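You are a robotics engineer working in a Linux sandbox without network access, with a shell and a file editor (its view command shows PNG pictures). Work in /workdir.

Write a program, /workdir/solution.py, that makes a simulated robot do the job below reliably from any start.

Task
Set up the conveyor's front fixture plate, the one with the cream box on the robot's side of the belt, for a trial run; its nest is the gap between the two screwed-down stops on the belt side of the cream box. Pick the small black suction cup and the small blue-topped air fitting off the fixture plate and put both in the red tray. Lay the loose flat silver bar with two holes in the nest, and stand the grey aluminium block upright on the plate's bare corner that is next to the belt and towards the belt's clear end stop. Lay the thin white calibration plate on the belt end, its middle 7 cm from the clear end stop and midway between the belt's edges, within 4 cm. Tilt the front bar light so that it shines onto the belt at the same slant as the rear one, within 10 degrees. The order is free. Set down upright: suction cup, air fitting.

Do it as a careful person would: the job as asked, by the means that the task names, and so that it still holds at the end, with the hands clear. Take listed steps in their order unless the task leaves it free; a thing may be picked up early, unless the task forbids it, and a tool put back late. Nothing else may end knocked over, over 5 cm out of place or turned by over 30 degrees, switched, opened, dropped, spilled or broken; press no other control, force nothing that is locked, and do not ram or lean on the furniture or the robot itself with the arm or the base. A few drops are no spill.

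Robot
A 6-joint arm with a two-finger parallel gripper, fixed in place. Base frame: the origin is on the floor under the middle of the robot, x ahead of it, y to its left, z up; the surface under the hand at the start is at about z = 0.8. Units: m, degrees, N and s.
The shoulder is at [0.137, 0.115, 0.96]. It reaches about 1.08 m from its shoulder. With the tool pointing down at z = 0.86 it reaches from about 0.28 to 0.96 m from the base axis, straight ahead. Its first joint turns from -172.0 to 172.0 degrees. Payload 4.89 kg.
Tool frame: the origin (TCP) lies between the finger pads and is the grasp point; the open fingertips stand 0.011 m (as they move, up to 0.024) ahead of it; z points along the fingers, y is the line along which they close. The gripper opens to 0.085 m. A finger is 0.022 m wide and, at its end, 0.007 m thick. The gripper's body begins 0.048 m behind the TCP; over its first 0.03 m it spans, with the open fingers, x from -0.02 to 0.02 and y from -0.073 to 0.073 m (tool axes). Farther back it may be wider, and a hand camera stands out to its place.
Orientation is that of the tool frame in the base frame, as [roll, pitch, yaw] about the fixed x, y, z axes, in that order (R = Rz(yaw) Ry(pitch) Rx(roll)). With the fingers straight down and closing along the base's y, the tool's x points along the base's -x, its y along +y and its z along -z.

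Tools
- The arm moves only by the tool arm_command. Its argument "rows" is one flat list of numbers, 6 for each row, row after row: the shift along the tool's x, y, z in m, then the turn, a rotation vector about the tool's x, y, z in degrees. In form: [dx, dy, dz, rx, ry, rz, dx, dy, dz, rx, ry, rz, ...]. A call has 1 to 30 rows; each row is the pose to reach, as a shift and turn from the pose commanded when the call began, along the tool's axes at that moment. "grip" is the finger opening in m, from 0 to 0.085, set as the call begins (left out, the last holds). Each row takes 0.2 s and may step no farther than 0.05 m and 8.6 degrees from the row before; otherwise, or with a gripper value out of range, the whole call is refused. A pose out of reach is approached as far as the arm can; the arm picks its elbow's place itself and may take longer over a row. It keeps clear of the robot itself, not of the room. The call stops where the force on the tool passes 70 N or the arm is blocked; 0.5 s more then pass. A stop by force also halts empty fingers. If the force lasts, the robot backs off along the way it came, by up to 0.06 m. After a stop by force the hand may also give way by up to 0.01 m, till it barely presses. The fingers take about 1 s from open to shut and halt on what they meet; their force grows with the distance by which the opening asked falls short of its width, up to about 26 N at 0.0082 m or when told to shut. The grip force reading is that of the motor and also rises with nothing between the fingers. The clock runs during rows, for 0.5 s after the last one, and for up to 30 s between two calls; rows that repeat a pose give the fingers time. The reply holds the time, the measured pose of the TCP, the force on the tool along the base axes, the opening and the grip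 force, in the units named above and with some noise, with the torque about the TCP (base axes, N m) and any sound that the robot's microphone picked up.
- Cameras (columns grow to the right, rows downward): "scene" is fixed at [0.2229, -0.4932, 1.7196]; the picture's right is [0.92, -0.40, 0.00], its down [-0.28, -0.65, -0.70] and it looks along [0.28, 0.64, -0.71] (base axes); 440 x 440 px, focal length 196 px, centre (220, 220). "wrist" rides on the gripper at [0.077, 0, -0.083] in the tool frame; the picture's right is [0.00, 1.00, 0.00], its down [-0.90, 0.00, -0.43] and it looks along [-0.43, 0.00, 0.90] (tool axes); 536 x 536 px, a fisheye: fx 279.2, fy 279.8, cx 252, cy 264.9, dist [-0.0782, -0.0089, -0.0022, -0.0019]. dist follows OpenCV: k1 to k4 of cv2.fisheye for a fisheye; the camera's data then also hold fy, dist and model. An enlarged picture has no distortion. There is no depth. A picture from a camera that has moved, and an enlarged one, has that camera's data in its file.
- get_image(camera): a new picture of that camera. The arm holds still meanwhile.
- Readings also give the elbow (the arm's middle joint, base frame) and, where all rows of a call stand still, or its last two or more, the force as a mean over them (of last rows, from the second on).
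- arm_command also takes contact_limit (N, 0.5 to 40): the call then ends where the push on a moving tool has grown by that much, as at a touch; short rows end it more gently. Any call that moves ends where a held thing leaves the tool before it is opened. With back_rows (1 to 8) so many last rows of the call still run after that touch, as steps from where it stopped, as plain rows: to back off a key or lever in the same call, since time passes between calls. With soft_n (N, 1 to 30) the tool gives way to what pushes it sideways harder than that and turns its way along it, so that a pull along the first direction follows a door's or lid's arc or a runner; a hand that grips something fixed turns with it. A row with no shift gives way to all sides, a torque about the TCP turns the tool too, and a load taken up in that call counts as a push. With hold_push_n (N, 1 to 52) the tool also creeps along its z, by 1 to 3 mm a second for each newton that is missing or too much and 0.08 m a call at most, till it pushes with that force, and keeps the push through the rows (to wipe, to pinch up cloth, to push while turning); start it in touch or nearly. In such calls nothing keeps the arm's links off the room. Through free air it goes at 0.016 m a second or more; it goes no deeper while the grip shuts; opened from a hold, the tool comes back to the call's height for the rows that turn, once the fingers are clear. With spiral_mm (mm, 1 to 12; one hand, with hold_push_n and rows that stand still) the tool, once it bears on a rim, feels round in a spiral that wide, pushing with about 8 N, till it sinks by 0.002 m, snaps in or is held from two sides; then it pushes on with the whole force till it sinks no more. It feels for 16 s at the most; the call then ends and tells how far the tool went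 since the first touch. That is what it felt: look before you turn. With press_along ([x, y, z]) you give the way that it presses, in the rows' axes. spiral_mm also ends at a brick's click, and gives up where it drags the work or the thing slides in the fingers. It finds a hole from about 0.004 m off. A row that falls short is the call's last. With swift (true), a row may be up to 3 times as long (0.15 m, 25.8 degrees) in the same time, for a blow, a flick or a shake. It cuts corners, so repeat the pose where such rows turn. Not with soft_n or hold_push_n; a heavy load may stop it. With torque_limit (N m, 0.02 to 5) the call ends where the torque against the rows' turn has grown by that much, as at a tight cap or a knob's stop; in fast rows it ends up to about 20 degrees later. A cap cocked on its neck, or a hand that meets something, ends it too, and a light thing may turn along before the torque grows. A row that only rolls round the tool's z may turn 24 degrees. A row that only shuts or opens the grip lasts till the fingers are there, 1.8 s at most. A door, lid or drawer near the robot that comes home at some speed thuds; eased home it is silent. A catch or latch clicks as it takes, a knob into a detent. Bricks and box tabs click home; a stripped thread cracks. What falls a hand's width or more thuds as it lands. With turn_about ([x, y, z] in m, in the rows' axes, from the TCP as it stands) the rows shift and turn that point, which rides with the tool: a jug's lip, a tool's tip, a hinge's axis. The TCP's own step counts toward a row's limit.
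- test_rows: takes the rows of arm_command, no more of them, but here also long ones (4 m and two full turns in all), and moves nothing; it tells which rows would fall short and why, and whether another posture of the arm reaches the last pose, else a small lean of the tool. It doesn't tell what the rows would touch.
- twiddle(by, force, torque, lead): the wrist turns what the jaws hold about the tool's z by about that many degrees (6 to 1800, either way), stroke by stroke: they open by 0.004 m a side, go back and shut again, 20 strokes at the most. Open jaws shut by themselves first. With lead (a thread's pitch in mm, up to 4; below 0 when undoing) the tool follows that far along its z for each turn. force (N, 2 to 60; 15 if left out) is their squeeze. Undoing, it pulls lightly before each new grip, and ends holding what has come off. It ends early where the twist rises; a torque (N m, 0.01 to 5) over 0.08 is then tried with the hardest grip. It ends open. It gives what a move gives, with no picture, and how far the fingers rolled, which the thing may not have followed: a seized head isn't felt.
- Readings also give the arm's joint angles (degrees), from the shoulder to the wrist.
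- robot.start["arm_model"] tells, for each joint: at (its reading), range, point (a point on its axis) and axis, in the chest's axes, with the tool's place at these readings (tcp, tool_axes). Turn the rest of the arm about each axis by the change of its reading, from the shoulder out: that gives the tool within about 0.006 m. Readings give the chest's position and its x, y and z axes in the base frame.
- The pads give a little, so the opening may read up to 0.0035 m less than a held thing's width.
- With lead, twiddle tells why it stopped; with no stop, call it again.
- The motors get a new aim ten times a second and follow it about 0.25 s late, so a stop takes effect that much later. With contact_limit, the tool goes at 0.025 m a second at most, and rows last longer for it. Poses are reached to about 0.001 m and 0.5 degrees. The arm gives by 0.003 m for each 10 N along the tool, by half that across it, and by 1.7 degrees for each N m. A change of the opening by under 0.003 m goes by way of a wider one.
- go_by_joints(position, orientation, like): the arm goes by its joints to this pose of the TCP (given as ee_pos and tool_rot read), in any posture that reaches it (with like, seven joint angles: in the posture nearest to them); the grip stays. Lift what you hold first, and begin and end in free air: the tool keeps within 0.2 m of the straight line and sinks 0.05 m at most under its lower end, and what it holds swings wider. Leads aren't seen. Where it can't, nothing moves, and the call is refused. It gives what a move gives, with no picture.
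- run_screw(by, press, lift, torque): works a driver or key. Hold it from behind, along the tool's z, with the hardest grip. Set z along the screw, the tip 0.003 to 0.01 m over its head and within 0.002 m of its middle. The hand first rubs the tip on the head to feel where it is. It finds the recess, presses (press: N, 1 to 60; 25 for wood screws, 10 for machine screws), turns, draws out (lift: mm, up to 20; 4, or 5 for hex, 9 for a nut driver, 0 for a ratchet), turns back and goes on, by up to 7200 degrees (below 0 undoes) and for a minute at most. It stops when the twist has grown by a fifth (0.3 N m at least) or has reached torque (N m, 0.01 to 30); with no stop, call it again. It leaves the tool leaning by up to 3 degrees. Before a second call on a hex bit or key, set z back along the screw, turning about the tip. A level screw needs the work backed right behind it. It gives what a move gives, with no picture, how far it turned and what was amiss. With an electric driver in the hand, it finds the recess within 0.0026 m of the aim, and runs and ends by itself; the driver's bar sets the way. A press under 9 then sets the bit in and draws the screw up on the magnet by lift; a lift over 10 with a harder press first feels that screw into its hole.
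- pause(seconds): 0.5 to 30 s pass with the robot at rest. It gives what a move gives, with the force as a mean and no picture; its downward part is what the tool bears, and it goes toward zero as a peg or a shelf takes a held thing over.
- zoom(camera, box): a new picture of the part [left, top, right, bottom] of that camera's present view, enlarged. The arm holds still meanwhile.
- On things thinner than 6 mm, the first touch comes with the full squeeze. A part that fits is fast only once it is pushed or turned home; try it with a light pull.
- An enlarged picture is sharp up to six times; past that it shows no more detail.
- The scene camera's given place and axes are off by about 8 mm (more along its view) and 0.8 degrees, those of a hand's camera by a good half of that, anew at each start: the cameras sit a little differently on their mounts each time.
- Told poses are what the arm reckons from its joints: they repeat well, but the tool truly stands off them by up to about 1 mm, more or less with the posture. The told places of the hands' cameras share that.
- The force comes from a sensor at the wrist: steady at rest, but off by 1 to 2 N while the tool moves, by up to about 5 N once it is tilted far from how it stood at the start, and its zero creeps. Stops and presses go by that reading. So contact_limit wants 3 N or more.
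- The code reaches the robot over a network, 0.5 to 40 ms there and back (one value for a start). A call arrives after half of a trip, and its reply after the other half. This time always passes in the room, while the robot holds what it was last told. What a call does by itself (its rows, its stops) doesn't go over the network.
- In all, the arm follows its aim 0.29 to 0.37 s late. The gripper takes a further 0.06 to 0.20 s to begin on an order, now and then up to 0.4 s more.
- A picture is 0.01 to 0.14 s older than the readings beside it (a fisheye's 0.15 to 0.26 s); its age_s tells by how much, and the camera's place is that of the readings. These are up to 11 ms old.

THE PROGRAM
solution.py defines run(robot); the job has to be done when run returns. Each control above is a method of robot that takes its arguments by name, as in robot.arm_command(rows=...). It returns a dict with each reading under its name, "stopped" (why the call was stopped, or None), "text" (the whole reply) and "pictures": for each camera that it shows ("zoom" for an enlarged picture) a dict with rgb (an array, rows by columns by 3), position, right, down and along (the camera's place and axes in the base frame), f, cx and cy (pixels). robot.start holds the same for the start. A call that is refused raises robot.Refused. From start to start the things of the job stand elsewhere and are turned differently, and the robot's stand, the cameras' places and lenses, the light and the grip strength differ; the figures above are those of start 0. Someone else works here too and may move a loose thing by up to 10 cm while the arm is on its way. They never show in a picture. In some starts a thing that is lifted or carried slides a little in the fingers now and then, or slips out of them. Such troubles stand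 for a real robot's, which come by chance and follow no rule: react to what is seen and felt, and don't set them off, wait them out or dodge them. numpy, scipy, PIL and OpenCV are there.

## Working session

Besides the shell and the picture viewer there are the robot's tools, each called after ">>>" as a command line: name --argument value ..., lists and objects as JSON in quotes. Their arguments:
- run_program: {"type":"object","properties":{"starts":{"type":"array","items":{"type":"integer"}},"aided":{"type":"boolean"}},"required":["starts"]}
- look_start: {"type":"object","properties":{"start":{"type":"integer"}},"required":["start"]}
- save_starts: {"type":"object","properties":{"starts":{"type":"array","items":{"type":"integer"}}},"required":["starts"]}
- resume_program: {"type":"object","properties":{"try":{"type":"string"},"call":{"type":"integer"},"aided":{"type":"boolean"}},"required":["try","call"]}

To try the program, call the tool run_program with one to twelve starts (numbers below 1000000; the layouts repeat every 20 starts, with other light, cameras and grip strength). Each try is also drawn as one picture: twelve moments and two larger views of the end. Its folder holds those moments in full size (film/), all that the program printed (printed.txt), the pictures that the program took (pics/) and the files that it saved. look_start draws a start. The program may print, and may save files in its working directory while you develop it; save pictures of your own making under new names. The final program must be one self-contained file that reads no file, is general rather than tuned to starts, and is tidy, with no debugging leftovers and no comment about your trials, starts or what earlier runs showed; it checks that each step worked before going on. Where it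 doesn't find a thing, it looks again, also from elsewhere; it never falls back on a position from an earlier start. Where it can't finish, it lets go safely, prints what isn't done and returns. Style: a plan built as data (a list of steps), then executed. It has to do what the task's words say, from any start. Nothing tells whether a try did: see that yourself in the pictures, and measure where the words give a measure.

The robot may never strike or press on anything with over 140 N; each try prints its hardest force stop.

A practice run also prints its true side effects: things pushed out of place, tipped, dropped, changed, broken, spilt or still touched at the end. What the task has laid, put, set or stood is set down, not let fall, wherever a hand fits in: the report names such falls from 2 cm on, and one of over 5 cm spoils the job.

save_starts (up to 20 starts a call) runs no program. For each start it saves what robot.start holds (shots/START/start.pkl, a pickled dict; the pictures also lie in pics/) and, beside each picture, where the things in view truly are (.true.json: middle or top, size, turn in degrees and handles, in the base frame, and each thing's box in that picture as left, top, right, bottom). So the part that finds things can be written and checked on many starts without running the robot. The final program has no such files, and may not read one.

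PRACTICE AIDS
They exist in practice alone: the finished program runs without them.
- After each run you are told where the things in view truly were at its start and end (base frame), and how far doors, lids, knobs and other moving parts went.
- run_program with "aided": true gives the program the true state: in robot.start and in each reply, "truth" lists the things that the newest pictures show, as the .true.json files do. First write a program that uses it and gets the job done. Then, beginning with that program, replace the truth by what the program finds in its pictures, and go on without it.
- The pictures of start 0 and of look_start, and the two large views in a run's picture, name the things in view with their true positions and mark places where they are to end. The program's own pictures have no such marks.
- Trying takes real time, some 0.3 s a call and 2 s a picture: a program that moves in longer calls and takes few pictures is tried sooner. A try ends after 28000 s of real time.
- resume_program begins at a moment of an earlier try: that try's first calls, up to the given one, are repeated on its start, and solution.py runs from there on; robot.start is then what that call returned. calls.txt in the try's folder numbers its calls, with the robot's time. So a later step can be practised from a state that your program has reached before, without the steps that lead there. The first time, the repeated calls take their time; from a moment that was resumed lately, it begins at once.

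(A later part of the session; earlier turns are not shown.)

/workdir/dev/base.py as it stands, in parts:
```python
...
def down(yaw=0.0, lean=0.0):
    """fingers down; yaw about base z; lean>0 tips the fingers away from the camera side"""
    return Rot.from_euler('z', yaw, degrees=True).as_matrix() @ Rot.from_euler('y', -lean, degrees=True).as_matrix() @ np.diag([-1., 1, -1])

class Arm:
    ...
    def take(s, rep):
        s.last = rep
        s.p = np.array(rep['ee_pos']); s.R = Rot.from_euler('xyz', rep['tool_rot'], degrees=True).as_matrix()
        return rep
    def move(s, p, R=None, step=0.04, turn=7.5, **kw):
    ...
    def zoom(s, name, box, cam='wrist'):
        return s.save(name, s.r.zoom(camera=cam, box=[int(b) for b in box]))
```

>>> run_program --starts '[0]' --aided true

```text
start 0: the program ran to its end; ended at 8 s after 16 calls; force stops 0; side effects: none; picture: runs/003_start0/film.png
truly, at the start (base frame, m): reject tray top [0.405, 0.337, 0.802], turned 168.0 degrees; push-in air fitting middle [0.723, -0.131, 1.06], turned 3.0 degrees; aluminium sample block middle [0.451, 0.008, 0.823], turned 16.0 degrees; front fixture plate corner top [0.73, -0.162, 1.05], turned -90.0 degrees; front bar light middle [0.806, 0.357, 1.113], turned to 5.0 degrees (shut 0.0, open 75.0); spare stop block middle [0.341, -0.117, 0.804], turned -93.0 degrees; dotted calibration plate middle [0.275, -0.2, 0.802], turned -90.0 degrees; belt end top [0.886, -0.205, 1.017], turned -90.0 degrees; front fixture plate middle [0.69, -0.051, 1.0], slid to 0.0 (shut 0.0, open 0.932)
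truly, at the end (base frame, m): spare suction cup middle [0.744, 0.007, 1.064], turned -152.0 degrees; reject tray top [0.405, 0.337, 0.802], turned 168.0 degrees; aluminium sample block middle [0.451, 0.008, 0.823], turned 16.0 degrees; front fixture plate corner top [0.73, -0.162, 1.05], turned -90.0 degrees; front bar light middle [0.806, 0.357, 1.113], turned to 5.0 degrees (shut 0.0, open 75.0); spare stop block middle [0.341, -0.117, 0.804], turned -93.0 degrees; dotted calibration plate middle [0.275, -0.2, 0.802], turned -90.0 degrees; belt end top [0.886, -0.205, 1.017], turned -90.0 degrees; front board pusher middle [0.677, -0.042, 1.061], slid to 0.0 (shut 0.0, open 0.092); circuit board middle [0.934, -0.015, 1.018], turned -89.0 degrees; front fixture plate middle [0.69, -0.051, 1.0], slid to 0.0 (shut 0.0, open 0.932); rear bar light middle [0.984, 0.356, 1.113], turned to 42.0 degrees (shut 0.0, open 75.0); rear board pusher middle [1.091, -0.042, 1.061], slid to 0.0 (shut 0.0, open 0.092); rear fixture plate middle [1.077, -0.052, 1.004], slid to 0.0 (shut 0.0, open 0.932); front drag chain bend middle [0.662, -0.017, 0.826], slid to 0.0 (shut 0.0, open 0.468)
truly, parts that move: front bar light turns from 0 (shut) to 75 (open) degrees: 5 at the start, 5 to 5 on the way, 5 at the end; front fixture plate slides from 0 (shut) to 932 (open) mm: 0 at the start, 0 to 0 on the way, 0 at the end; front drag chain bend slides from 0 (shut) to 468 (open) mm: 0 at the start, 0 to 0 on the way, 0 at the end; rear board pusher slides from 0 (shut) to 92 (open) mm: 0 at the start, 0 to 0 on the way, 0 at the end; rear fixture plate slides from 0 (shut) to 932 (open) mm: 0 at the start, 0 to 0 on the way, 0 at the end; rear bar light turns from 0 (shut) to 75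 (open) degrees: 42 at the start, 42 to 42 on the way, 42 at the end; front board pusher slides from 0 (shut) to 92 (open) mm: 0 at the start, 0 to 0 on the way, 0 at the end
['Refused', 'start']
4.89 times; it has an f, cx and cy of its own
time: 2.4
ee_pos: [0.6602, -0.049, 1.2696]
tool_rot: [-179.8, -9.8, 179.9]
force: [-0.2, 0.8, -0.2]
torque: [-0.09, -0.03, 0.01]
opening: 0.0853
gripper_force: 0.0
joint angles: [-16.3, 25.5, 0.0, 37.1, 53.2, 92.9, -16.0]
elbow: [0.2371, -0.0449, 1.344]
joints allow a turn about the tool's z of: [190.0, -150.0]
chest position: [0.0001, 0.0001, 0.96]
chest axes: [[1.0, 0.0, 0.0], [0.0, 1.0, -0.0001], [0.0, 0.0001, 1.0]]
dict_keys(['stopped', 'text', 'time', 'ee_pos', 'tool_rot', 'force', 'torque', 'opening', 'gripper_force', 'joint angles', 'elbow', "joints allow a turn about the tool's z of", 'chest position', 'chest axes', 'truth', 'pictures']) dict_keys([])
taken
1.56 times; it has an f, cx and cy of its own
time: 3.6
ee_pos: [0.7155, -0.0623, 1.2493]
tool_rot: [-179.9, -13.8, 179.9]
force: [-0.8, 0.5, -1.6]
torque: [-0.07, -0.05, 0.03]
opening: 0.0853
gripper_force: 0.0
joint angles: [-15.7, 45.5, 0.0, 4.9, 37.2, 93.8, -15.2]
elbow: [0.354, -0.0761, 1.258]
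out of reach, approached as far as the arm can: row 2 (row 2: joint 3 at its end (1 is at the shoulder); short by 0.016 m and 1.0 degrees)
joints allow a turn about the tool's z of: [190.0, -160.0]
chest position: [0.0003, -0.0001, 0.96]
chest axes: [[1.0, 0.0, -0.0002], [0.0, 1.0, 0.0001], [0.0002, -0.0001, 1.0]]
time: 4.6
ee_pos: [0.7198, -0.0689, 1.2461]
tool_rot: [179.8, -13.3, 179.9]
force: [-0.1, 1.2, -1.1]
torque: [-0.16, 0.04, 0.04]
opening: 0.0853
gripper_force: 0.2
joint angles: [-16.3, 46.2, 0.0, 4.1, 37.5, 93.5, -15.8]
elbow: [0.3572, -0.0798, 1.2541]
out of reach, approached as far as the arm can: row 1 (row 1: joint 3 at its end (1 is at the shoulder); short by 0.03 m and 0.0 degrees)
joints allow a turn about the tool's z of: [190.0, -150.0]
chest position: [0.0, 0.0, 0.96]
chest axes: [[1.0, 0.0, 0.0001], [0.0, 1.0, 0.0], [-0.0001, 0.0, 1.0]]
time: 7.9
ee_pos: [0.7996, 0.0999, 1.2194]
tool_rot: [-179.9, 34.8, -109.7]
force: [-0.2, -0.6, -0.2]
torque: [0.06, -0.01, -0.02]
opening: 0.0853
gripper_force: 0.1
joint angles: [-13.6, 27.4, 0.0, 51.8, 83.5, 55.4, -82.6]
elbow: [0.252, -0.0391, 1.3371]
joints allow a turn about the tool's z of: [250.0, -90.0]
chest position: [0.0001, 0.0, 0.96]
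chest axes: [[1.0, 0.0, 0.0], [0.0, 1.0, 0.0], [0.0, 0.0, 1.0]]
```

```bash
cd /workdir && ls -R runs/003_start0; cat runs/003_start0/calls.txt | cut -c1-200; python3 -c "
import cv2,glob
for f in sorted(glob.glob('runs/003_start0/pics/*.png')): print(f,cv2.imread(f).shape)"
```

```text
runs/003_start0:
calls.txt
film
film.png
pics
printed.txt
s1.pkl
s2.pkl
s3.pkl
s4.pkl
solution.py
w1.pkl
w2.pkl
w3.pkl
w4.pkl
z1.pkl
z2.pkl
z3.pkl
z4.pkl

runs/003_start0/film:
00_0s.png
01_0s.png
02_8s.png
03_8s.png
04_8s.png
05_8s.png
06_8s.png
07_8s.png
08_8s.png
09_8s.png
10_8s.png
11_8s.png

runs/003_start0/pics:
000_scene.json
000_scene.png
000_wrist.json
000_wrist.png
001_zoom.json
001_zoom.png
002_zoom.json
002_zoom.png
003_zoom.json
003_zoom.png
005_wrist.json
005_wrist.png
006_zoom.json
006_zoom.png
008_wrist.json
008_wrist.png
009_zoom.json
009_zoom.png
011_wrist.json
011_wrist.png
012_zoom.json
012_zoom.png
015_wrist.json
015_wrist.png
016_zoom.json
016_zoom.png
017_scene.json
017_scene.png
1 0.1 s zoom
2 0.1 s zoom
3 0.1 s zoom
4 2.4 s arm_command
5 2.4 s get_image
6 2.5 s zoom
7 3.6 s arm_command
8 3.6 s get_image
9 3.7 s zoom
10 4.6 s arm_command
11 4.6 s get_image
12 4.7 s zoom
13 7.9 s arm_command
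14 7.9 s get_image
15 8.0 s zoom
16 8.0 s get_image
runs/003_start0/pics/000_scene.png (440, 440, 3)
runs/003_start0/pics/000_wrist.png (536, 536, 3)
runs/003_start0/pics/001_zoom.png (440, 440, 3)
runs/003_start0/pics/002_zoom.png (440, 440, 3)
runs/003_start0/pics/003_zoom.png (440, 440, 3)
runs/003_start0/pics/005_wrist.png (536, 536, 3)
runs/003_start0/pics/006_zoom.png (536, 536, 3)
runs/003_start0/pics/008_wrist.png (536, 536, 3)
runs/003_start0/pics/009_zoom.png (536, 536, 3)
runs/003_start0/pics/011_wrist.png (536, 536, 3)
runs/003_start0/pics/012_zoom.png (536, 536, 3)
runs/003_start0/pics/015_wrist.png (536, 536, 3)
runs/003_start0/pics/016_zoom.png (536, 536, 3)
runs/003_start0/pics/017_scene.png (440, 440, 3)
```

View /workdir/runs/003_start0/film.png

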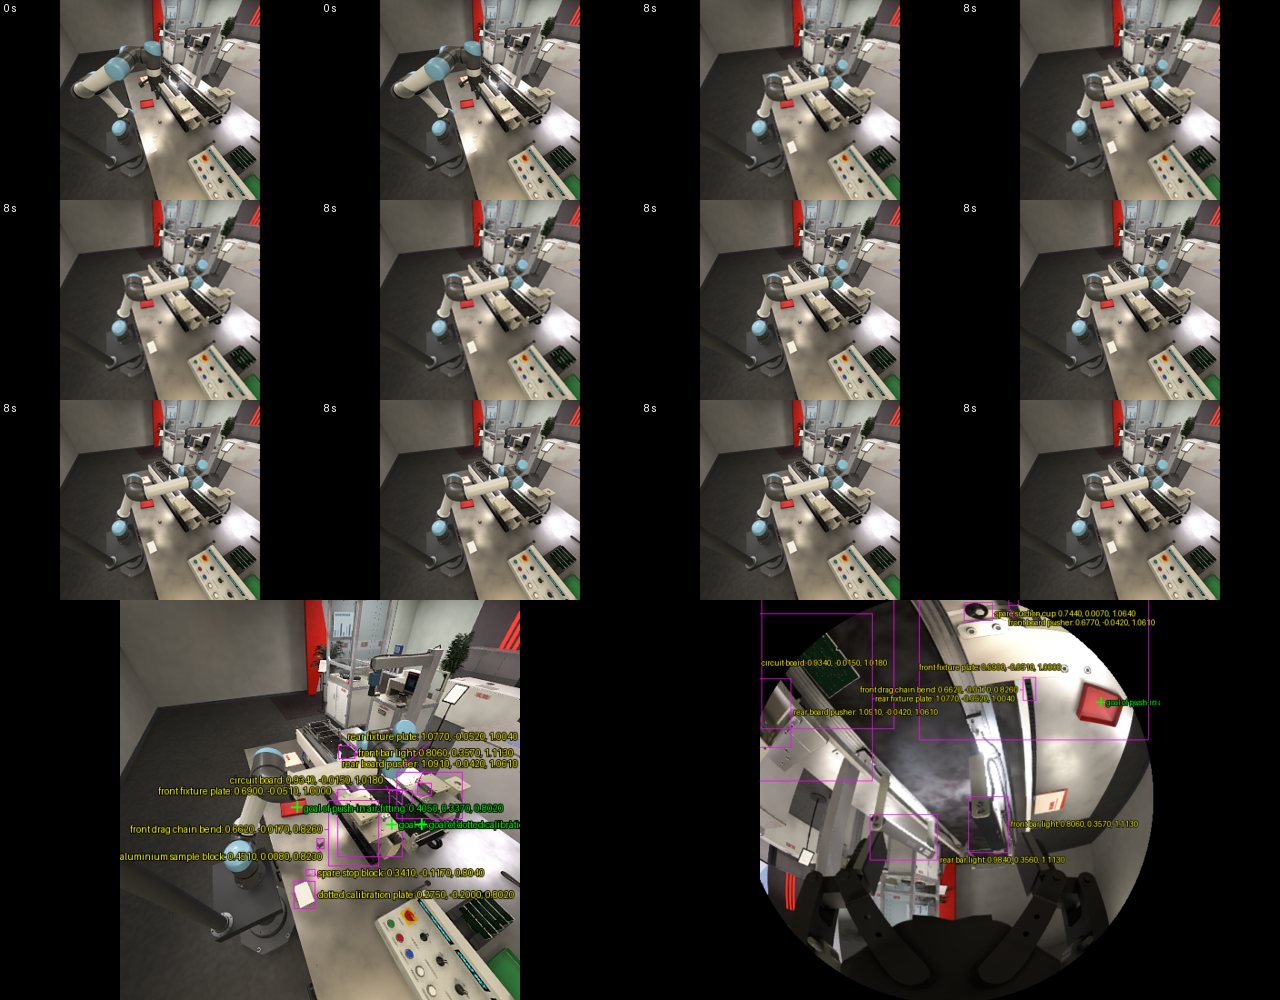

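```bash
cd /workdir && cat > dev/mont.py <<'E'
import cv2,sys,numpy as np
# usage: mont.py out cols size files...
out,cols,size=sys.argv[1],int(sys.argv[2]),int(sys.argv[3])
ims=[]
for f in sys.argv[4:]:
    im=cv2.imread(f); h,w=im.shape[:2]; k=size/max(h,w)
    im=cv2.resize(im,(int(w*k),int(h*k)),interpolation=cv2.INTER_CUBIC if k>1 else cv2.INTER_AREA)
    c=np.zeros((size,size,3),np.uint8); c[:im.shape[0],:im.shape[1]]=im
    cv2.putText(c,'/'.join(p for p in f.split('/') if p not in('runs','pics','v'))[-34:-4],(3,12),0,0.4,(0,255,255),1)
    ims.append(c)
while len(ims)%cols: ims.append(np.zeros_like(ims[0]))
cv2.imwrite(out,np.vstack([np.hstack(ims[i:i+cols]) for i in range(0,len(ims),cols)]))
E
P=runs/003_start0/pics; python3 dev/mont.py v/a.png 2 660 $P/001_zoom.png $P/002_zoom.png $P/003_zoom.png $P/016_zoom.png; python3 dev/mont.py v/b.png 2 660 $P/005_wrist.png $P/006_zoom.png $P/008_wrist.png $P/009_zoom.png
```

```text
(no output)
```

View /workdir/v/a.png

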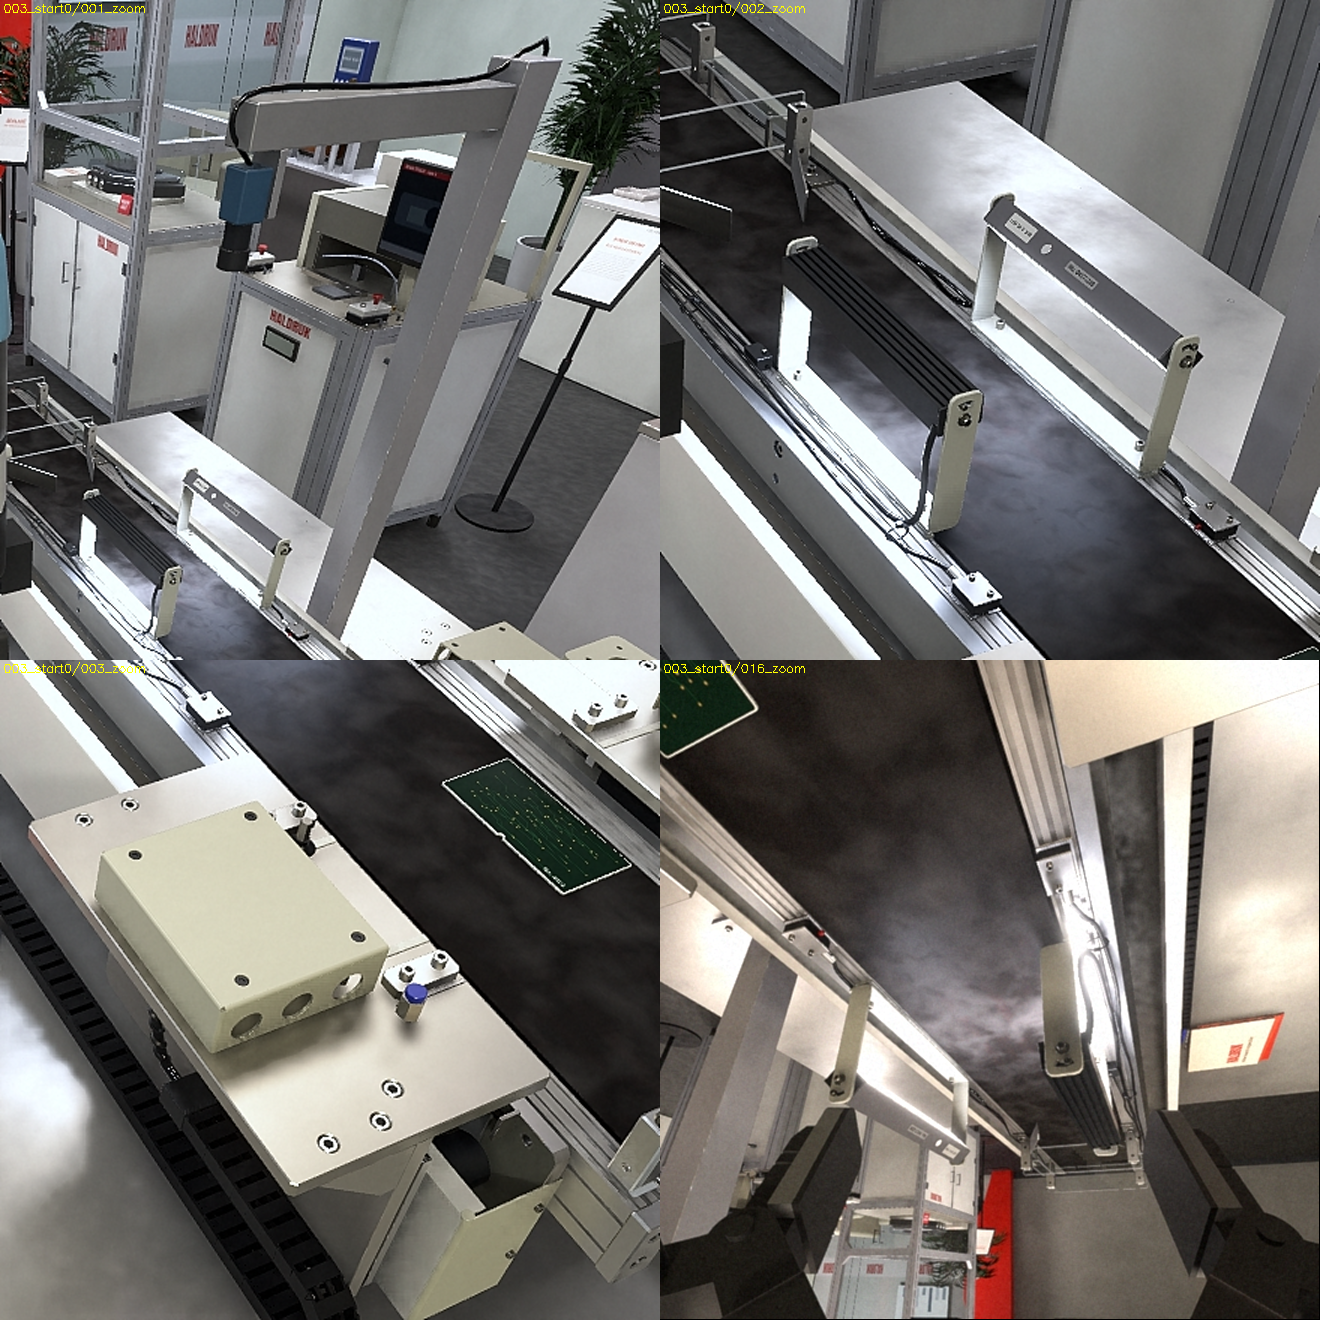

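View /workdir/v/b.png

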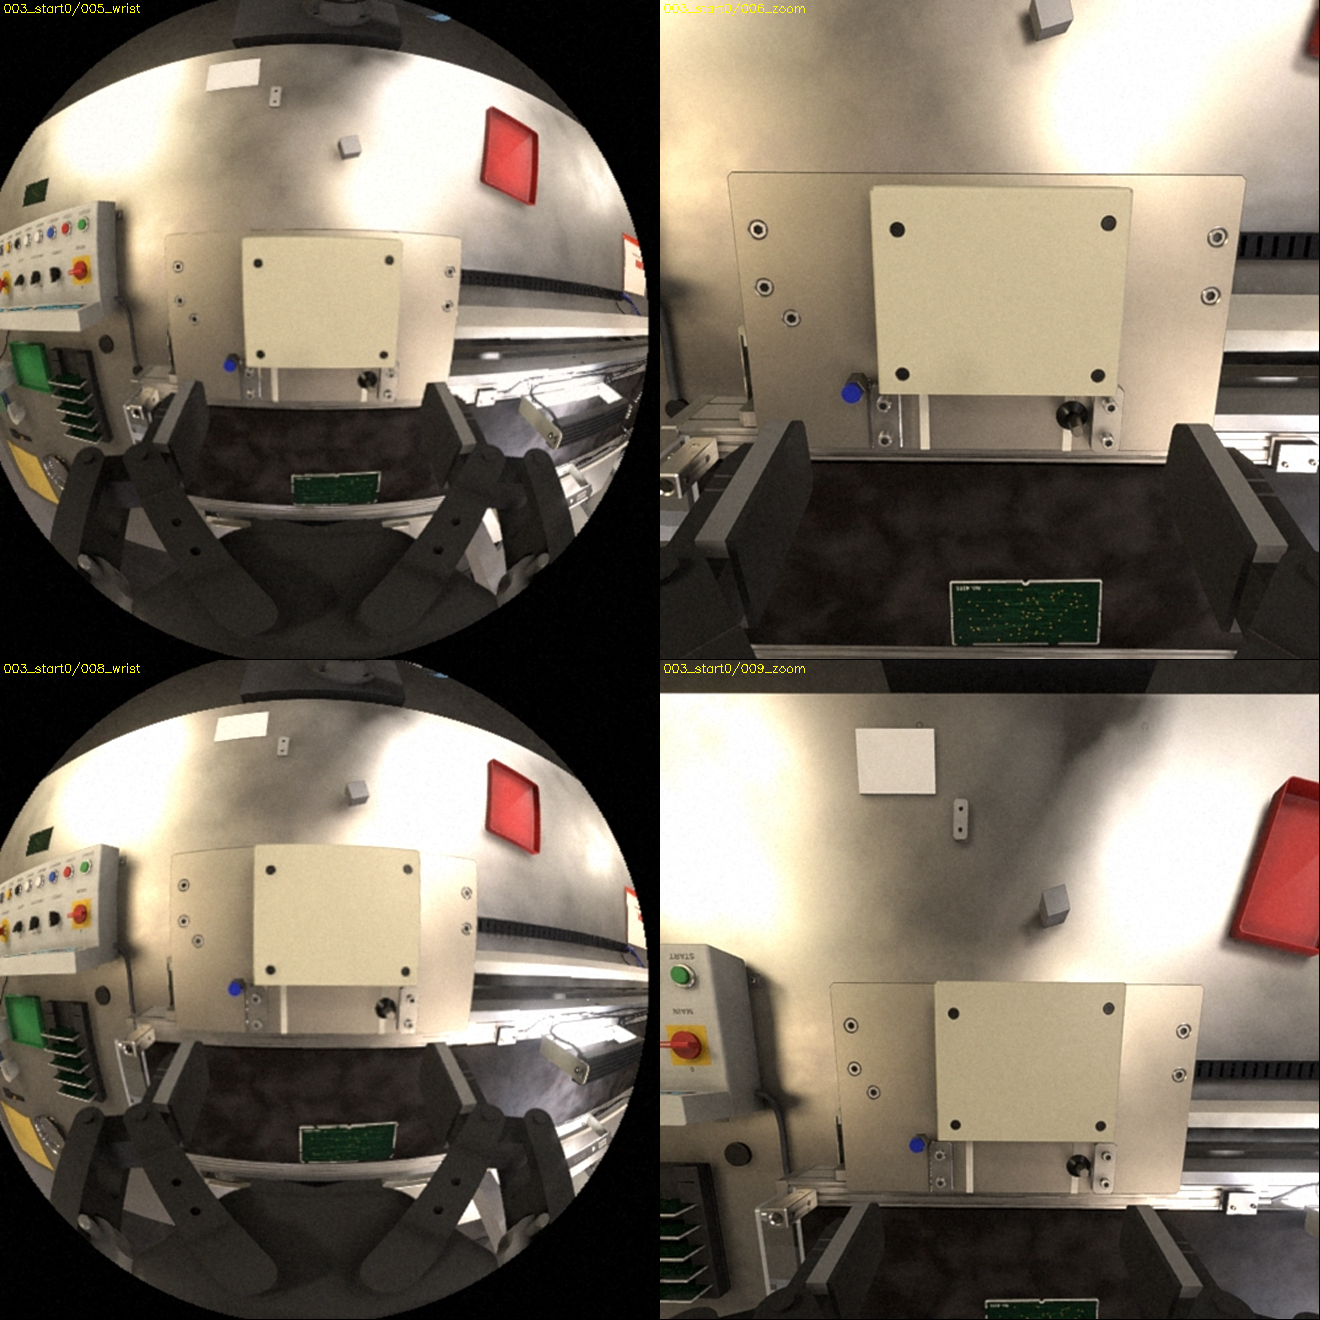

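```bash
cd /workdir && cat > dev/kin.py <<'E'
import numpy as np, pickle
from scipy.spatial.transform import Rotation as Rot
class Kin:
    def __init__(s, start):
        m = start['arm_model']; k=[i for i,a in enumerate(m['axis']) if np.linalg.norm(a)>0.5]
        s.k=k
        o=np.array(start['chest position'])
        s.at=np.array(m['at'])[k]; s.rng=np.array(m['range'])[k]; s.pt=np.array(m['point'])[k]+o; s.ax=np.array(m['axis'])[k]
        s.ax/=np.linalg.norm(s.ax,axis=1)[:,None]
        s.tcp=np.array(m['tcp'])+o; s.R=np.array(m['tool_axes']).T
    def fk(s,q):
        R=np.eye(3); t=np.zeros(3); pts=[]; axs=[]
        Rs=Rot.from_rotvec(s.ax*np.radians(q-s.at)[:,None]).as_matrix()
        for Ri,p,a in zip(Rs,s.pt,s.ax):
            pts.append(R@p+t); axs.append(R@a)
            t=t+R@(p-Ri@p); R=R@Ri
        return R@s.tcp+t, R@s.R, np.array(pts), np.array(axs)
    def ik(s,p,R,q=None):
        q=s.at.copy() if q is None else np.array(q,float)
        for _ in range(80):
            p0,R0,pts,axs=s.fk(q)
            e=np.r_[p-p0,0.3*Rot.from_matrix(R@R0.T).as_rotvec()]
            if np.linalg.norm(e)<2e-4: return q
            J=np.vstack([np.cross(axs,p0-pts).T,0.3*axs.T])
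            d=np.degrees(np.linalg.solve(J.T@J+1e-5*np.eye(6),J.T@e))
            q=np.clip(q+d*min(1,12/np.abs(d).max()),s.rng[:,0],s.rng[:,1])
        return None
E
cat > /tmp/k.py <<'E'
import sys; sys.path.insert(0,'dev')
from kin import *; from base import down
st=pickle.load(open('shots/0/start.pkl','rb')); K=Kin(st)
for n in 'w1 w2 w4'.split():
    pass
print(K.fk(np.array([-13.6, 27.4, 51.8, 83.5, 55.4, -82.6]))[:2], down(70,35))
np.set_printoptions(precision=1,suppress=True)
for p in ([0.936,-0.155,1.03],[0.936,-0.155,1.1],[0.886,-0.305,1.03],[0.886,-0.305,1.1],[0.856,0.407,1.113],[0.856,0.407,1.17],[0.806,0.357,1.113],[0.806,0.257,1.113],[0.81,-0.12,1.07],[0.81,-0.12,1.15],[0.762,-0.288,1.15]):
    print(p,[ (l,K.ik(np.array(p),down(0,l))) for l in range(-45,50,1) if K.ik(np.array(p),down(0,l)) is not None][:1])
for t in pickle.load(open('runs/003_start0/w4.pkl','rb'))['truth']: print(t)
print(pickle.load(open('runs/003_start0/z2.pkl','rb')).keys())
for n,c in (('w2','wrist'),('z2','zoom')):
    print({k:(v.tolist() if hasattr(v,'tolist') else v) for k,v in pickle.load(open(f'runs/003_start0/{n}.pkl','rb'))['pictures'][c].items() if k!='rgb'})
E
python3 /tmp/k.py
```

```text
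(array([0.79968938, 0.10027792, 1.21962206]), array([[-0.27573892, -0.94152219,  0.19366045],
       [-0.77306197,  0.33694812,  0.53743964],
       [-0.57126491, -0.0015185 , -0.82076445]])) [[-0.2801665  -0.93969262  0.19617469]
 [-0.76975113  0.34202014  0.53898554]
 [-0.57357644  0.         -0.81915204]]
[0.936, -0.155, 1.03] [(5, array([-19.1,  66.9,   2.8,  74.4,  88.4, -19.1]))]
[0.936, -0.155, 1.1] [(12, array([-19.8,  59.1,  10.2,  80.6,  86. , -19.4]))]
[0.886, -0.305, 1.03] [(4, array([-29.6,  63. ,  10.3,  76.8,  88. , -29.5]))]
[0.886, -0.305, 1.1] [(10, array([-30.4,  62.2,   3. ,  73.8,  85. , -30. ]))]
[0.856, 0.407, 1.113] [(15, array([19.8, 60.6,  6.2, 81. , 95. , 19.2]))]
[0.856, 0.407, 1.17] [(22, array([20.5, 56. ,  9.6, 86.4, 97.5, 19.1]))]
[0.806, 0.357, 1.113] [(1, array([16.3, 56. , 10.5, 67.5, 90.3, 16.3]))]
[0.806, 0.257, 1.113] [(-7, array([ 8.9, 55.8,  9.1, 58. , 88.9,  8.8]))]
[0.81, -0.12, 1.07] [(-18, array([-17.5,  59.8,   6.7,  49.3,  95.3, -16.7]))]
[0.81, -0.12, 1.15] [(-8, array([-18.4,  51.8,  10.9,  55.1,  92.5, -18.3]))]
[0.762, -0.288, 1.15] [(-9, array([-31. ,  52.4,   9.7,  54.4,  94.6, -30.7]))]
{'name': 'spare suction cup', 'centre': [0.744, 0.007, 1.064], 'size': [0.021, 0.02, 0.024], 'yaw': -152.0, 'tilt': 0, 'foot_top_z': [1.052, 1.076]}
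{'name': 'reject tray', 'top': [0.405, 0.337, 0.802], 'size': [0.166, 0.116], 'yaw': 168.0}
{'name': 'push-in air fitting', 'centre': [0.723, -0.131, 1.06], 'size': [0.015, 0.015, 0.021], 'yaw': 3.0, 'tilt': 0, 'foot_top_z': [1.05, 1.071]}
{'name': 'aluminium sample block', 'centre': [0.451, 0.008, 0.823], 'size': [0.03, 0.03, 0.046], 'yaw': 16.0, 'tilt': 0, 'foot_top_z': [0.8, 0.846]}
{'name': 'front fixture plate corner', 'top': [0.73, -0.162, 1.05], 'size': [0.064, 0.072], 'yaw': -90.0}
{'name': 'front bar light', 'centre': [0.806, 0.357, 1.113], 'handles': [[0.805, 0.357, 1.124]], 'moves': 'turns', 'axis': [0.0, -1.0, 0.0], 'pivot': [0.806, 0.357, 1.113], 'now': 5.0, 'shut_open': [0.0, 75.0]}
{'name': 'spare stop block', 'centre': [0.341, -0.117, 0.804], 'size': [0.019, 0.046, 0.008], 'yaw': -93.0, 'tilt': 0, 'foot_top_z': [0.8, 0.808]}
{'name': 'front fixture nest', 'top': [0.74, -0.042, 1.052], 'size': [0.123, 0.068], 'yaw': -90.0}
{'name': 'dotted calibration plate', 'centre': [0.275, -0.2, 0.802], 'size': [0.1, 0.07, 0.004], 'yaw': -90.0, 'tilt': 0, 'foot_top_z': [0.8, 0.804]}
{'name': 'belt end', 'top': [0.886, -0.205, 1.017], 'size': [0.122, 0.14], 'yaw': -90.0}
{'name': 'front board pusher', 'centre': [0.677, -0.042, 1.061], 'moves': 'slides', 'axis': [1.0, 0.0, 0.0], 'now': 0.0, 'shut_open': [0.0, 0.092]}
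{'name': 'circuit board', 'centre': [0.934, -0.015, 1.018], 'size': [0.12, 0.062, 0.002], 'yaw': -89.0, 'tilt': 0, 'foot_top_z': [1.017, 1.019]}
{'name': 'front fixture plate', 'centre': [0.69, -0.051, 1.0], 'moves': 'slides', 'axis': [0.0, 1.0, 0.0], 'now': 0.0, 'shut_open': [0.0, 0.932]}
{'name': 'rear bar light', 'centre': [0.984, 0.356, 1.113], 'handles': [[0.991, 0.356, 1.121]], 'moves': 'turns', 'axis': [0.0, 1.0, 0.0], 'pivot': [0.984, 0.356, 1.113], 'now': 42.0, 'shut_open': [0.0, 75.0]}
{'name': 'rear board pusher', 'centre': [1.091, -0.042, 1.061], 'moves': 'slides', 'axis': [-1.0, 0.0, 0.0], 'now': 0.0, 'shut_open': [0.0, 0.092]}
{'name': 'rear fixture plate', 'centre': [1.077, -0.052, 1.004], 'moves': 'slides', 'axis': [0.0, 1.0, 0.0], 'now': 0.0, 'shut_open': [0.0, 0.932]}
dict_keys(['stopped', 'text', '1.04 times; it has an f, cx and cy of its own', 'truth', 'pictures'])
{'position': [0.6598, -0.0628, 1.348], 'right': [0.0024, 1.0, -0.0026], 'down': [0.9794, -0.0018, 0.2017], 'along': [0.2017, -0.0031, -0.9794], 'f': 279.2, 'cx': 252.0, 'cy': 264.9, 'fy': 279.8, 'dist': [-0.0782, -0.0089, -0.0022, -0.0019], 'model': 'fisheye', 'age_s': 0.212}
{'position': [0.6595, -0.0627, 1.3483], 'right': [0.0024, 1.0, -0.0027], 'down': [0.9794, -0.0018, 0.2019], 'along': [0.2019, -0.0031, -0.9794], 'f': 291.4, 'cx': 273.7, 'cy': 391.4, 'age_s': 0.195}
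```

```bash
cd /workdir && cat >> dev/base.py <<'E'
    def settle(s):
        s.take(s.r.arm_command(rows=[0.0]*12))
    def zoom_at(s, name, pic, P, rad):
        u = project(pic, np.array(P, float))
        h = pic['f'] * rad / np.linalg.norm(np.array(P) - pic['position'])
        h = max(h, 45)
        u = np.clip(u, h, 536 - h)
        return s.zoom(name, [u[0]-h, u[1]-h, u[0]+h, u[1]+h])

def project(pic, P):
    d = np.asarray(P, float) - pic['position']
    x, y, z = d @ pic['right'], d @ pic['down'], d @ pic['along']
    if pic.get('model') == 'fisheye':
        r = np.hypot(x, y) + 1e-12; t = np.arctan2(r, z); k = pic['dist']
        g = t * (1 + k[0]*t**2 + k[1]*t**4 + k[2]*t**6 + k[3]*t**8) / r
    else:
        g = 1 / z
    return np.stack([pic['f']*x*g + pic['cx'], pic.get('fy', pic['f'])*y*g + pic['cy']], -1)

def ray(pic, uv):
    uv = np.asarray(uv, float)
    x = (uv[...,0]-pic['cx'])/pic['f']; y = (uv[...,1]-pic['cy'])/pic.get('fy', pic['f']); z = np.ones_like(x)
    if pic.get('model') == 'fisheye':
        r = np.hypot(x, y) + 1e-12; t = r.copy(); k = pic['dist']
        for _ in range(15): t = r / (1 + k[0]*t**2 + k[1]*t**4 + k[2]*t**6 + k[3]*t**8)
        x, y, z = x/r*np.sin(t), y/r*np.sin(t), np.cos(t)
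    d = x[...,None]*pic['right'] + y[...,None]*pic['down'] + z[...,None]*pic['along']
    return d / np.linalg.norm(d, axis=-1, keepdims=True)

def on_plane(pic, uv, z):
    d = ray(pic, uv); return pic['position'] + d * ((z - pic['position'][2]) / d[...,2])[...,None]

def truth(rep, name):
    return next((t for t in rep.get('truth', []) if t['name'] == name), None)

E
cat dev/base.py > solution.py; cat >> solution.py <<'E'
def run(robot):
    a = Arm(robot)
    o = np.array(truth(robot.start,'belt end')['top']) - [0.886,-0.205,1.017]
    def view(name, p, yaw, lean, targets, off=o):
        r=a.move(np.array(p)+off, down(yaw,lean)); a.settle()
        if 'out of reach' in r['text']: print(name,'OUT OF REACH')
        pic=a.pic(name)['pictures']['wrist']
        for i,(P,rad) in enumerate(targets): a.zoom_at(f'{name}_{i}', pic, np.array(P)+off, rad)
    T=lambda n: truth(robot.start,n)
    pl=T('dotted calibration plate')['centre']; bar=T('spare stop block')['centre']; bl=T('aluminium sample block')['centre']; tr=T('reject tray')['top']
    view('t0',[0.36,-0.16,0.95],0,0,[(pl,0.07),(bar,0.04)],np.zeros(3))
    view('t1',[0.45,0.0,0.95],0,0,[(bl,0.05)],np.zeros(3))
    view('t2',[0.41,0.33,0.95],0,0,[(tr,0.12)],np.zeros(3))
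    a.move([0.45,0.1,1.22])
    F=[([0.68,-0.05,1.06],0.16),([0.68,-0.04,1.07],0.09)]
    view('f0',[0.70,-0.05,1.22],0,0,F)
    view('f1',[0.74,-0.0,1.22],90,0,F+[([0.744,0.007,1.06],0.04),([0.723,-0.131,1.06],0.04)])
    view('l0',[0.86,0.15,1.13],80,50,[([0.806,0.28,1.113],0.04),([0.984,0.28,1.113],0.04),([0.895,0.3,1.1],0.15)])
    a.move([0.80,0.1,1.2])
    view('l1',[0.76,0.357,1.19],0,20,[([0.806,0.357,1.113],0.12),([0.984,0.357,1.113],0.12)])
    a.zoom('sc',[220,40,380,200],'scene')
    a.move([0.70,0.1,1.22],down(0,0))
    view('f2',[0.74,-0.1,1.2],-90,0,F+[([0.744,0.007,1.06],0.04),([0.886,-0.22,1.02],0.13)])
    view('f3',[0.74,-0.1,1.2],-170,0,F+[([0.744,0.007,1.06],0.04),([0.886,-0.22,1.02],0.13)])
E
```

```text
(no output)
```

>>> run_program --starts '[0]' --aided true

```text
start 0: the program ran to its end; ended at 40 s after 54 calls; force stops 0; side effects: none; picture: runs/004_start0/film.png
truly, at the start (base frame, m): reject tray top [0.405, 0.337, 0.802], turned 168.0 degrees; push-in air fitting middle [0.723, -0.131, 1.06], turned 3.0 degrees; aluminium sample block middle [0.451, 0.008, 0.823], turned 16.0 degrees; front fixture plate corner top [0.73, -0.162, 1.05], turned -90.0 degrees; front bar light middle [0.806, 0.357, 1.113], turned to 5.0 degrees (shut 0.0, open 75.0); spare stop block middle [0.341, -0.117, 0.804], turned -93.0 degrees; dotted calibration plate middle [0.275, -0.2, 0.802], turned -90.0 degrees; belt end top [0.886, -0.205, 1.017], turned -90.0 degrees; front fixture plate middle [0.69, -0.051, 1.0], slid to 0.0 (shut 0.0, open 0.932)
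truly, at the end (base frame, m): spare suction cup middle [0.744, 0.007, 1.064], turned -152.0 degrees; reject tray top [0.405, 0.337, 0.802], turned 168.0 degrees; push-in air fitting middle [0.723, -0.131, 1.06], turned 3.0 degrees; aluminium sample block middle [0.451, 0.008, 0.823], turned 16.0 degrees; front fixture plate corner top [0.73, -0.162, 1.05], turned -90.0 degrees; front bar light middle [0.806, 0.357, 1.113], turned to 5.0 degrees (shut 0.0, open 75.0); spare stop block middle [0.341, -0.117, 0.804], turned -93.0 degrees; front fixture nest top [0.74, -0.042, 1.052], turned -90.0 degrees; dotted calibration plate middle [0.275, -0.2, 0.802], turned -90.0 degrees; belt end top [0.886, -0.205, 1.017], turned -90.0 degrees; front board pusher middle [0.677, -0.042, 1.061], slid to 0.0 (shut 0.0, open 0.092); front fixture plate middle [0.69, -0.051, 1.0], slid to 0.0 (shut 0.0, open 0.932); circuit board middle [0.934, -0.015, 1.018], turned -89.0 degrees; rear board pusher middle [1.091, -0.042, 1.061], slid to 0.0 (shut 0.0, open 0.092); front drag chain bend middle [0.662, -0.017, 0.826], slid to 0.0 (shut 0.0, open 0.468); rear fixture plate middle [1.077, -0.052, 1.004], slid to 0.0 (shut 0.0, open 0.932)
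truly, parts that move: front bar light turns from 0 (shut) to 75 (open) degrees: 5 at the start, 5 to 5 on the way, 5 at the end; front fixture plate slides from 0 (shut) to 932 (open) mm: 0 at the start, 0 to 0 on the way, 0 at the end; front drag chain bend slides from 0 (shut) to 468 (open) mm: 0 at the start, 0 to 0 on the way, 0 at the end; belt start button slides from 0 (shut) to 3 (open) mm: -0 at the start, -0 to -0 on the way, -0 at the end; belt stop button slides from 0 (shut) to 3 (open) mm: -0 at the start, -0 to -0 on the way, -0 at the end; main switch turns from 0 (shut) to 90 (open) degrees: 90 at the start, 90 to 90 on the way, 90 at the end; rear board pusher slides from 0 (shut) to 92 (open) mm: 0 at the start, 0 to 0 on the way, 0 at the end; rear fixture plate slides from 0 (shut) to 932 (open) mm: 0 at the start, 0 to 0 on the way, 0 at the end
```

```bash
cd /workdir && cat > dev/pm.py <<'E'
import cv2,sys,numpy as np,pickle
# usage: pm.py out cols size rundir names...
out,cols,size,d=sys.argv[1],int(sys.argv[2]),int(sys.argv[3]),sys.argv[4]
ims=[]
for f in sys.argv[5:]:
    im=list(pickle.load(open(f'{d}/{f}.pkl','rb'))['pictures'].values())[0]['rgb'][...,::-1].copy()
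    im=cv2.resize(im,(size,size),interpolation=cv2.INTER_CUBIC if size>im.shape[0] else cv2.INTER_AREA)
    cv2.putText(im,f,(3,12),0,0.45,(0,255,255),1); ims.append(im)
while len(ims)%cols: ims.append(np.zeros_like(ims[0]))
cv2.imwrite(out,np.vstack([np.hstack(ims[i:i+cols]) for i in range(0,len(ims),cols)]))
E
python3 dev/pm.py v/a.png 3 440 runs/004_start0 t0 t0_0 t0_1 t1_0 t2_0 f1_2 f1_3 f2_3 f3_1; python3 dev/pm.py v/b.png 3 500 runs/004_start0 l0_0 l0_1 l0_2 l1_0 l1_1 sc
```

```text
(no output)
```

View /workdir/v/a.png

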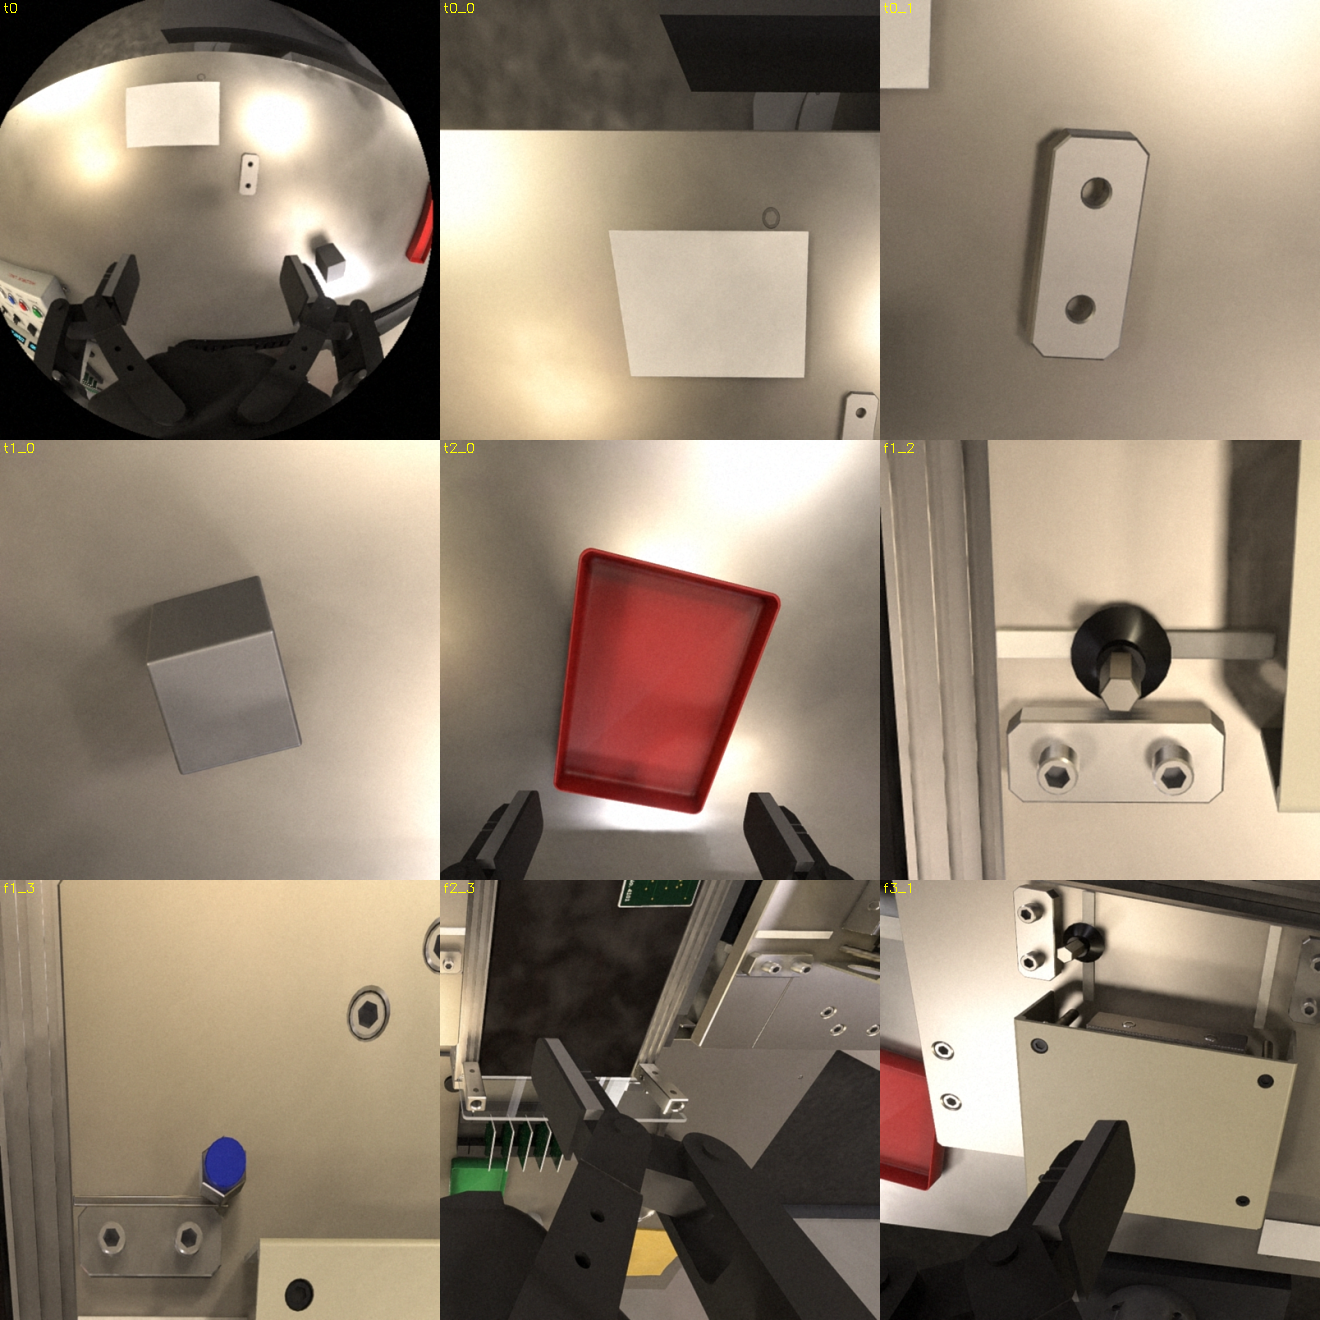

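View /workdir/v/b.png

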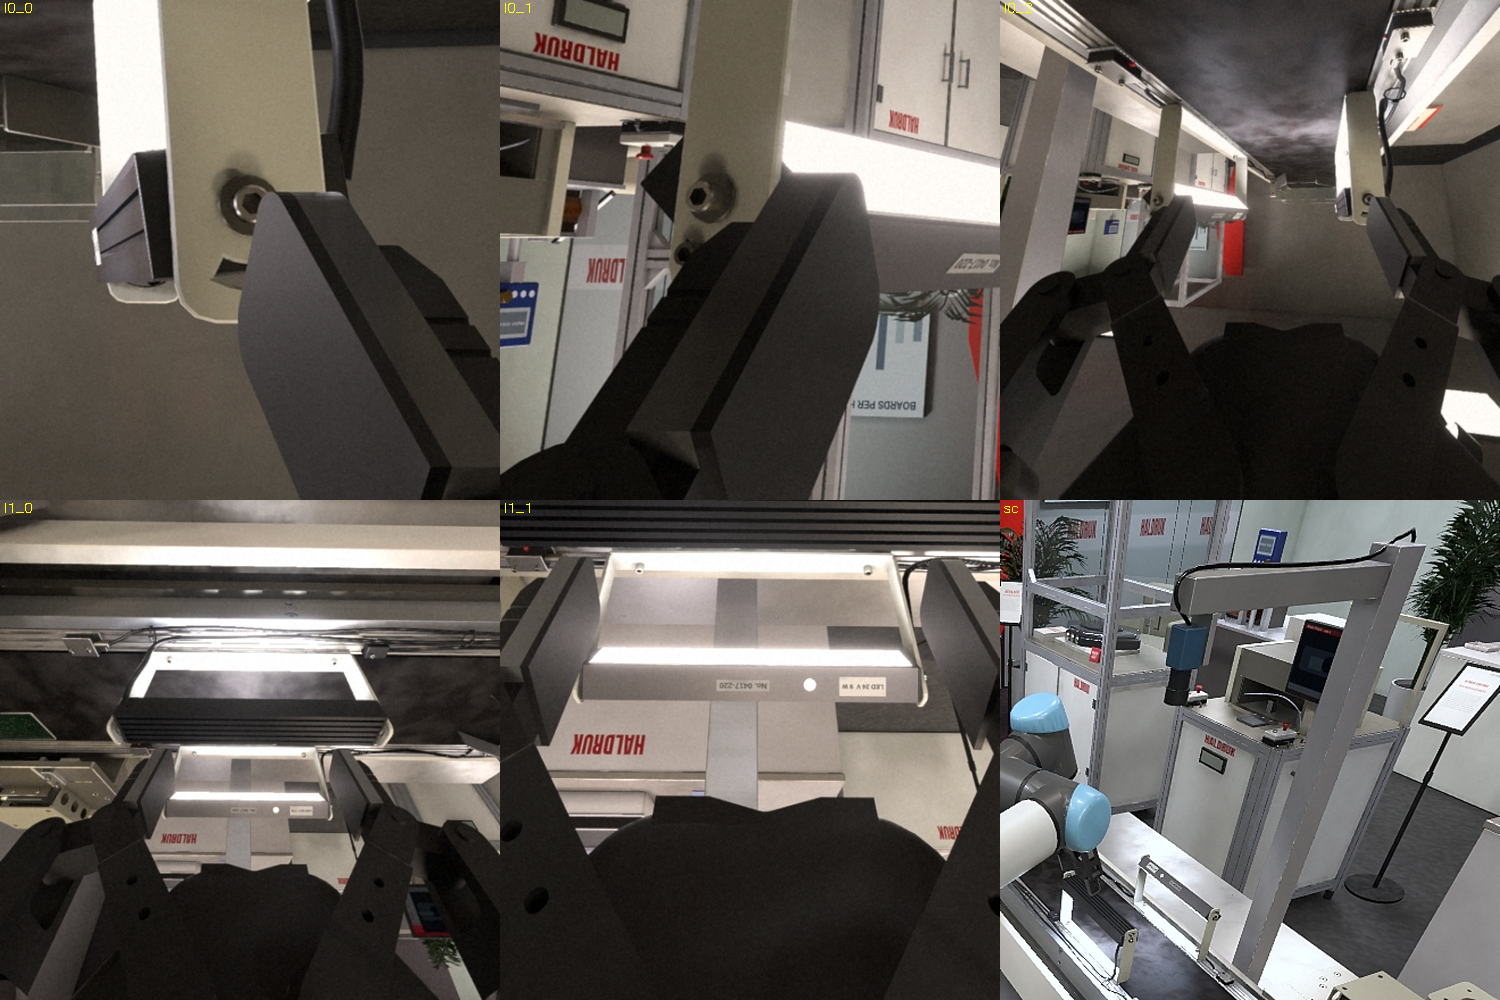

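```bash
cd /workdir && cat > /tmp/g.py <<'E'
import sys; sys.path.insert(0,'dev')
from base import *
from scipy.optimize import least_squares
np.set_printoptions(precision=4,suppress=True)
d='runs/004_start0'
L=lambda n: pickle.load(open(f'{d}/{n}.pkl','rb'))
P=lambda n: list(L(n)['pictures'].values())[0]
for n in 'f0 f1 f2 f3 t0 t1 l0 l1'.split():
    r=L(n); p=P(n); R=Rot.from_euler('xyz',r['tool_rot'],degrees=True).as_matrix()
    C=np.c_[p['right'],p['down'],p['along']]
    print(n,r['ee_pos'],R.T@(p['position']-r['ee_pos']),Rot.from_matrix(R.T@C).as_euler('xyz',degrees=True),P(n+'_0')['position']-p['position'],r['joint angles'])
def blobs(p,z):
    g=cv2.GaussianBlur(p['rgb'].astype(np.float32).mean(2),(0,0),1)
    bg=cv2.morphologyEx(g,cv2.MORPH_CLOSE,cv2.getStructuringElement(cv2.MORPH_ELLIPSE,(41,41)))
    m=(g<0.6*bg).astype(np.uint8); out=[]
    for c in cv2.findContours(m,cv2.RETR_EXTERNAL,cv2.CHAIN_APPROX_NONE)[0]:
        if len(c)<20: continue
        (u,v),(a,b),_=cv2.fitEllipse(c)
        if min(a,b)/max(a,b)>0.6 and abs(cv2.contourArea(c)/(np.pi*a*b/4)-1)<0.08: out.append((np.array([u,v]),on_plane(p,[u,v],z),max(a,b)))
    return out
for n in 'f0_1 f1_1 f2_1 f3_1'.split():
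    print(n)
    for b in blobs(P(n),1.09): print('  ',b)
E
python3 /tmp/g.py
```

```text
Traceback (most recent call last):
  File "/tmp/g.py", line 9, in <module>
    r=L(n); p=P(n); R=Rot.from_euler('xyz',r['tool_rot'],degrees=True).as_matrix()
                                           ~^^^^^^^^^^^^
KeyError: 'tool_rot'
```

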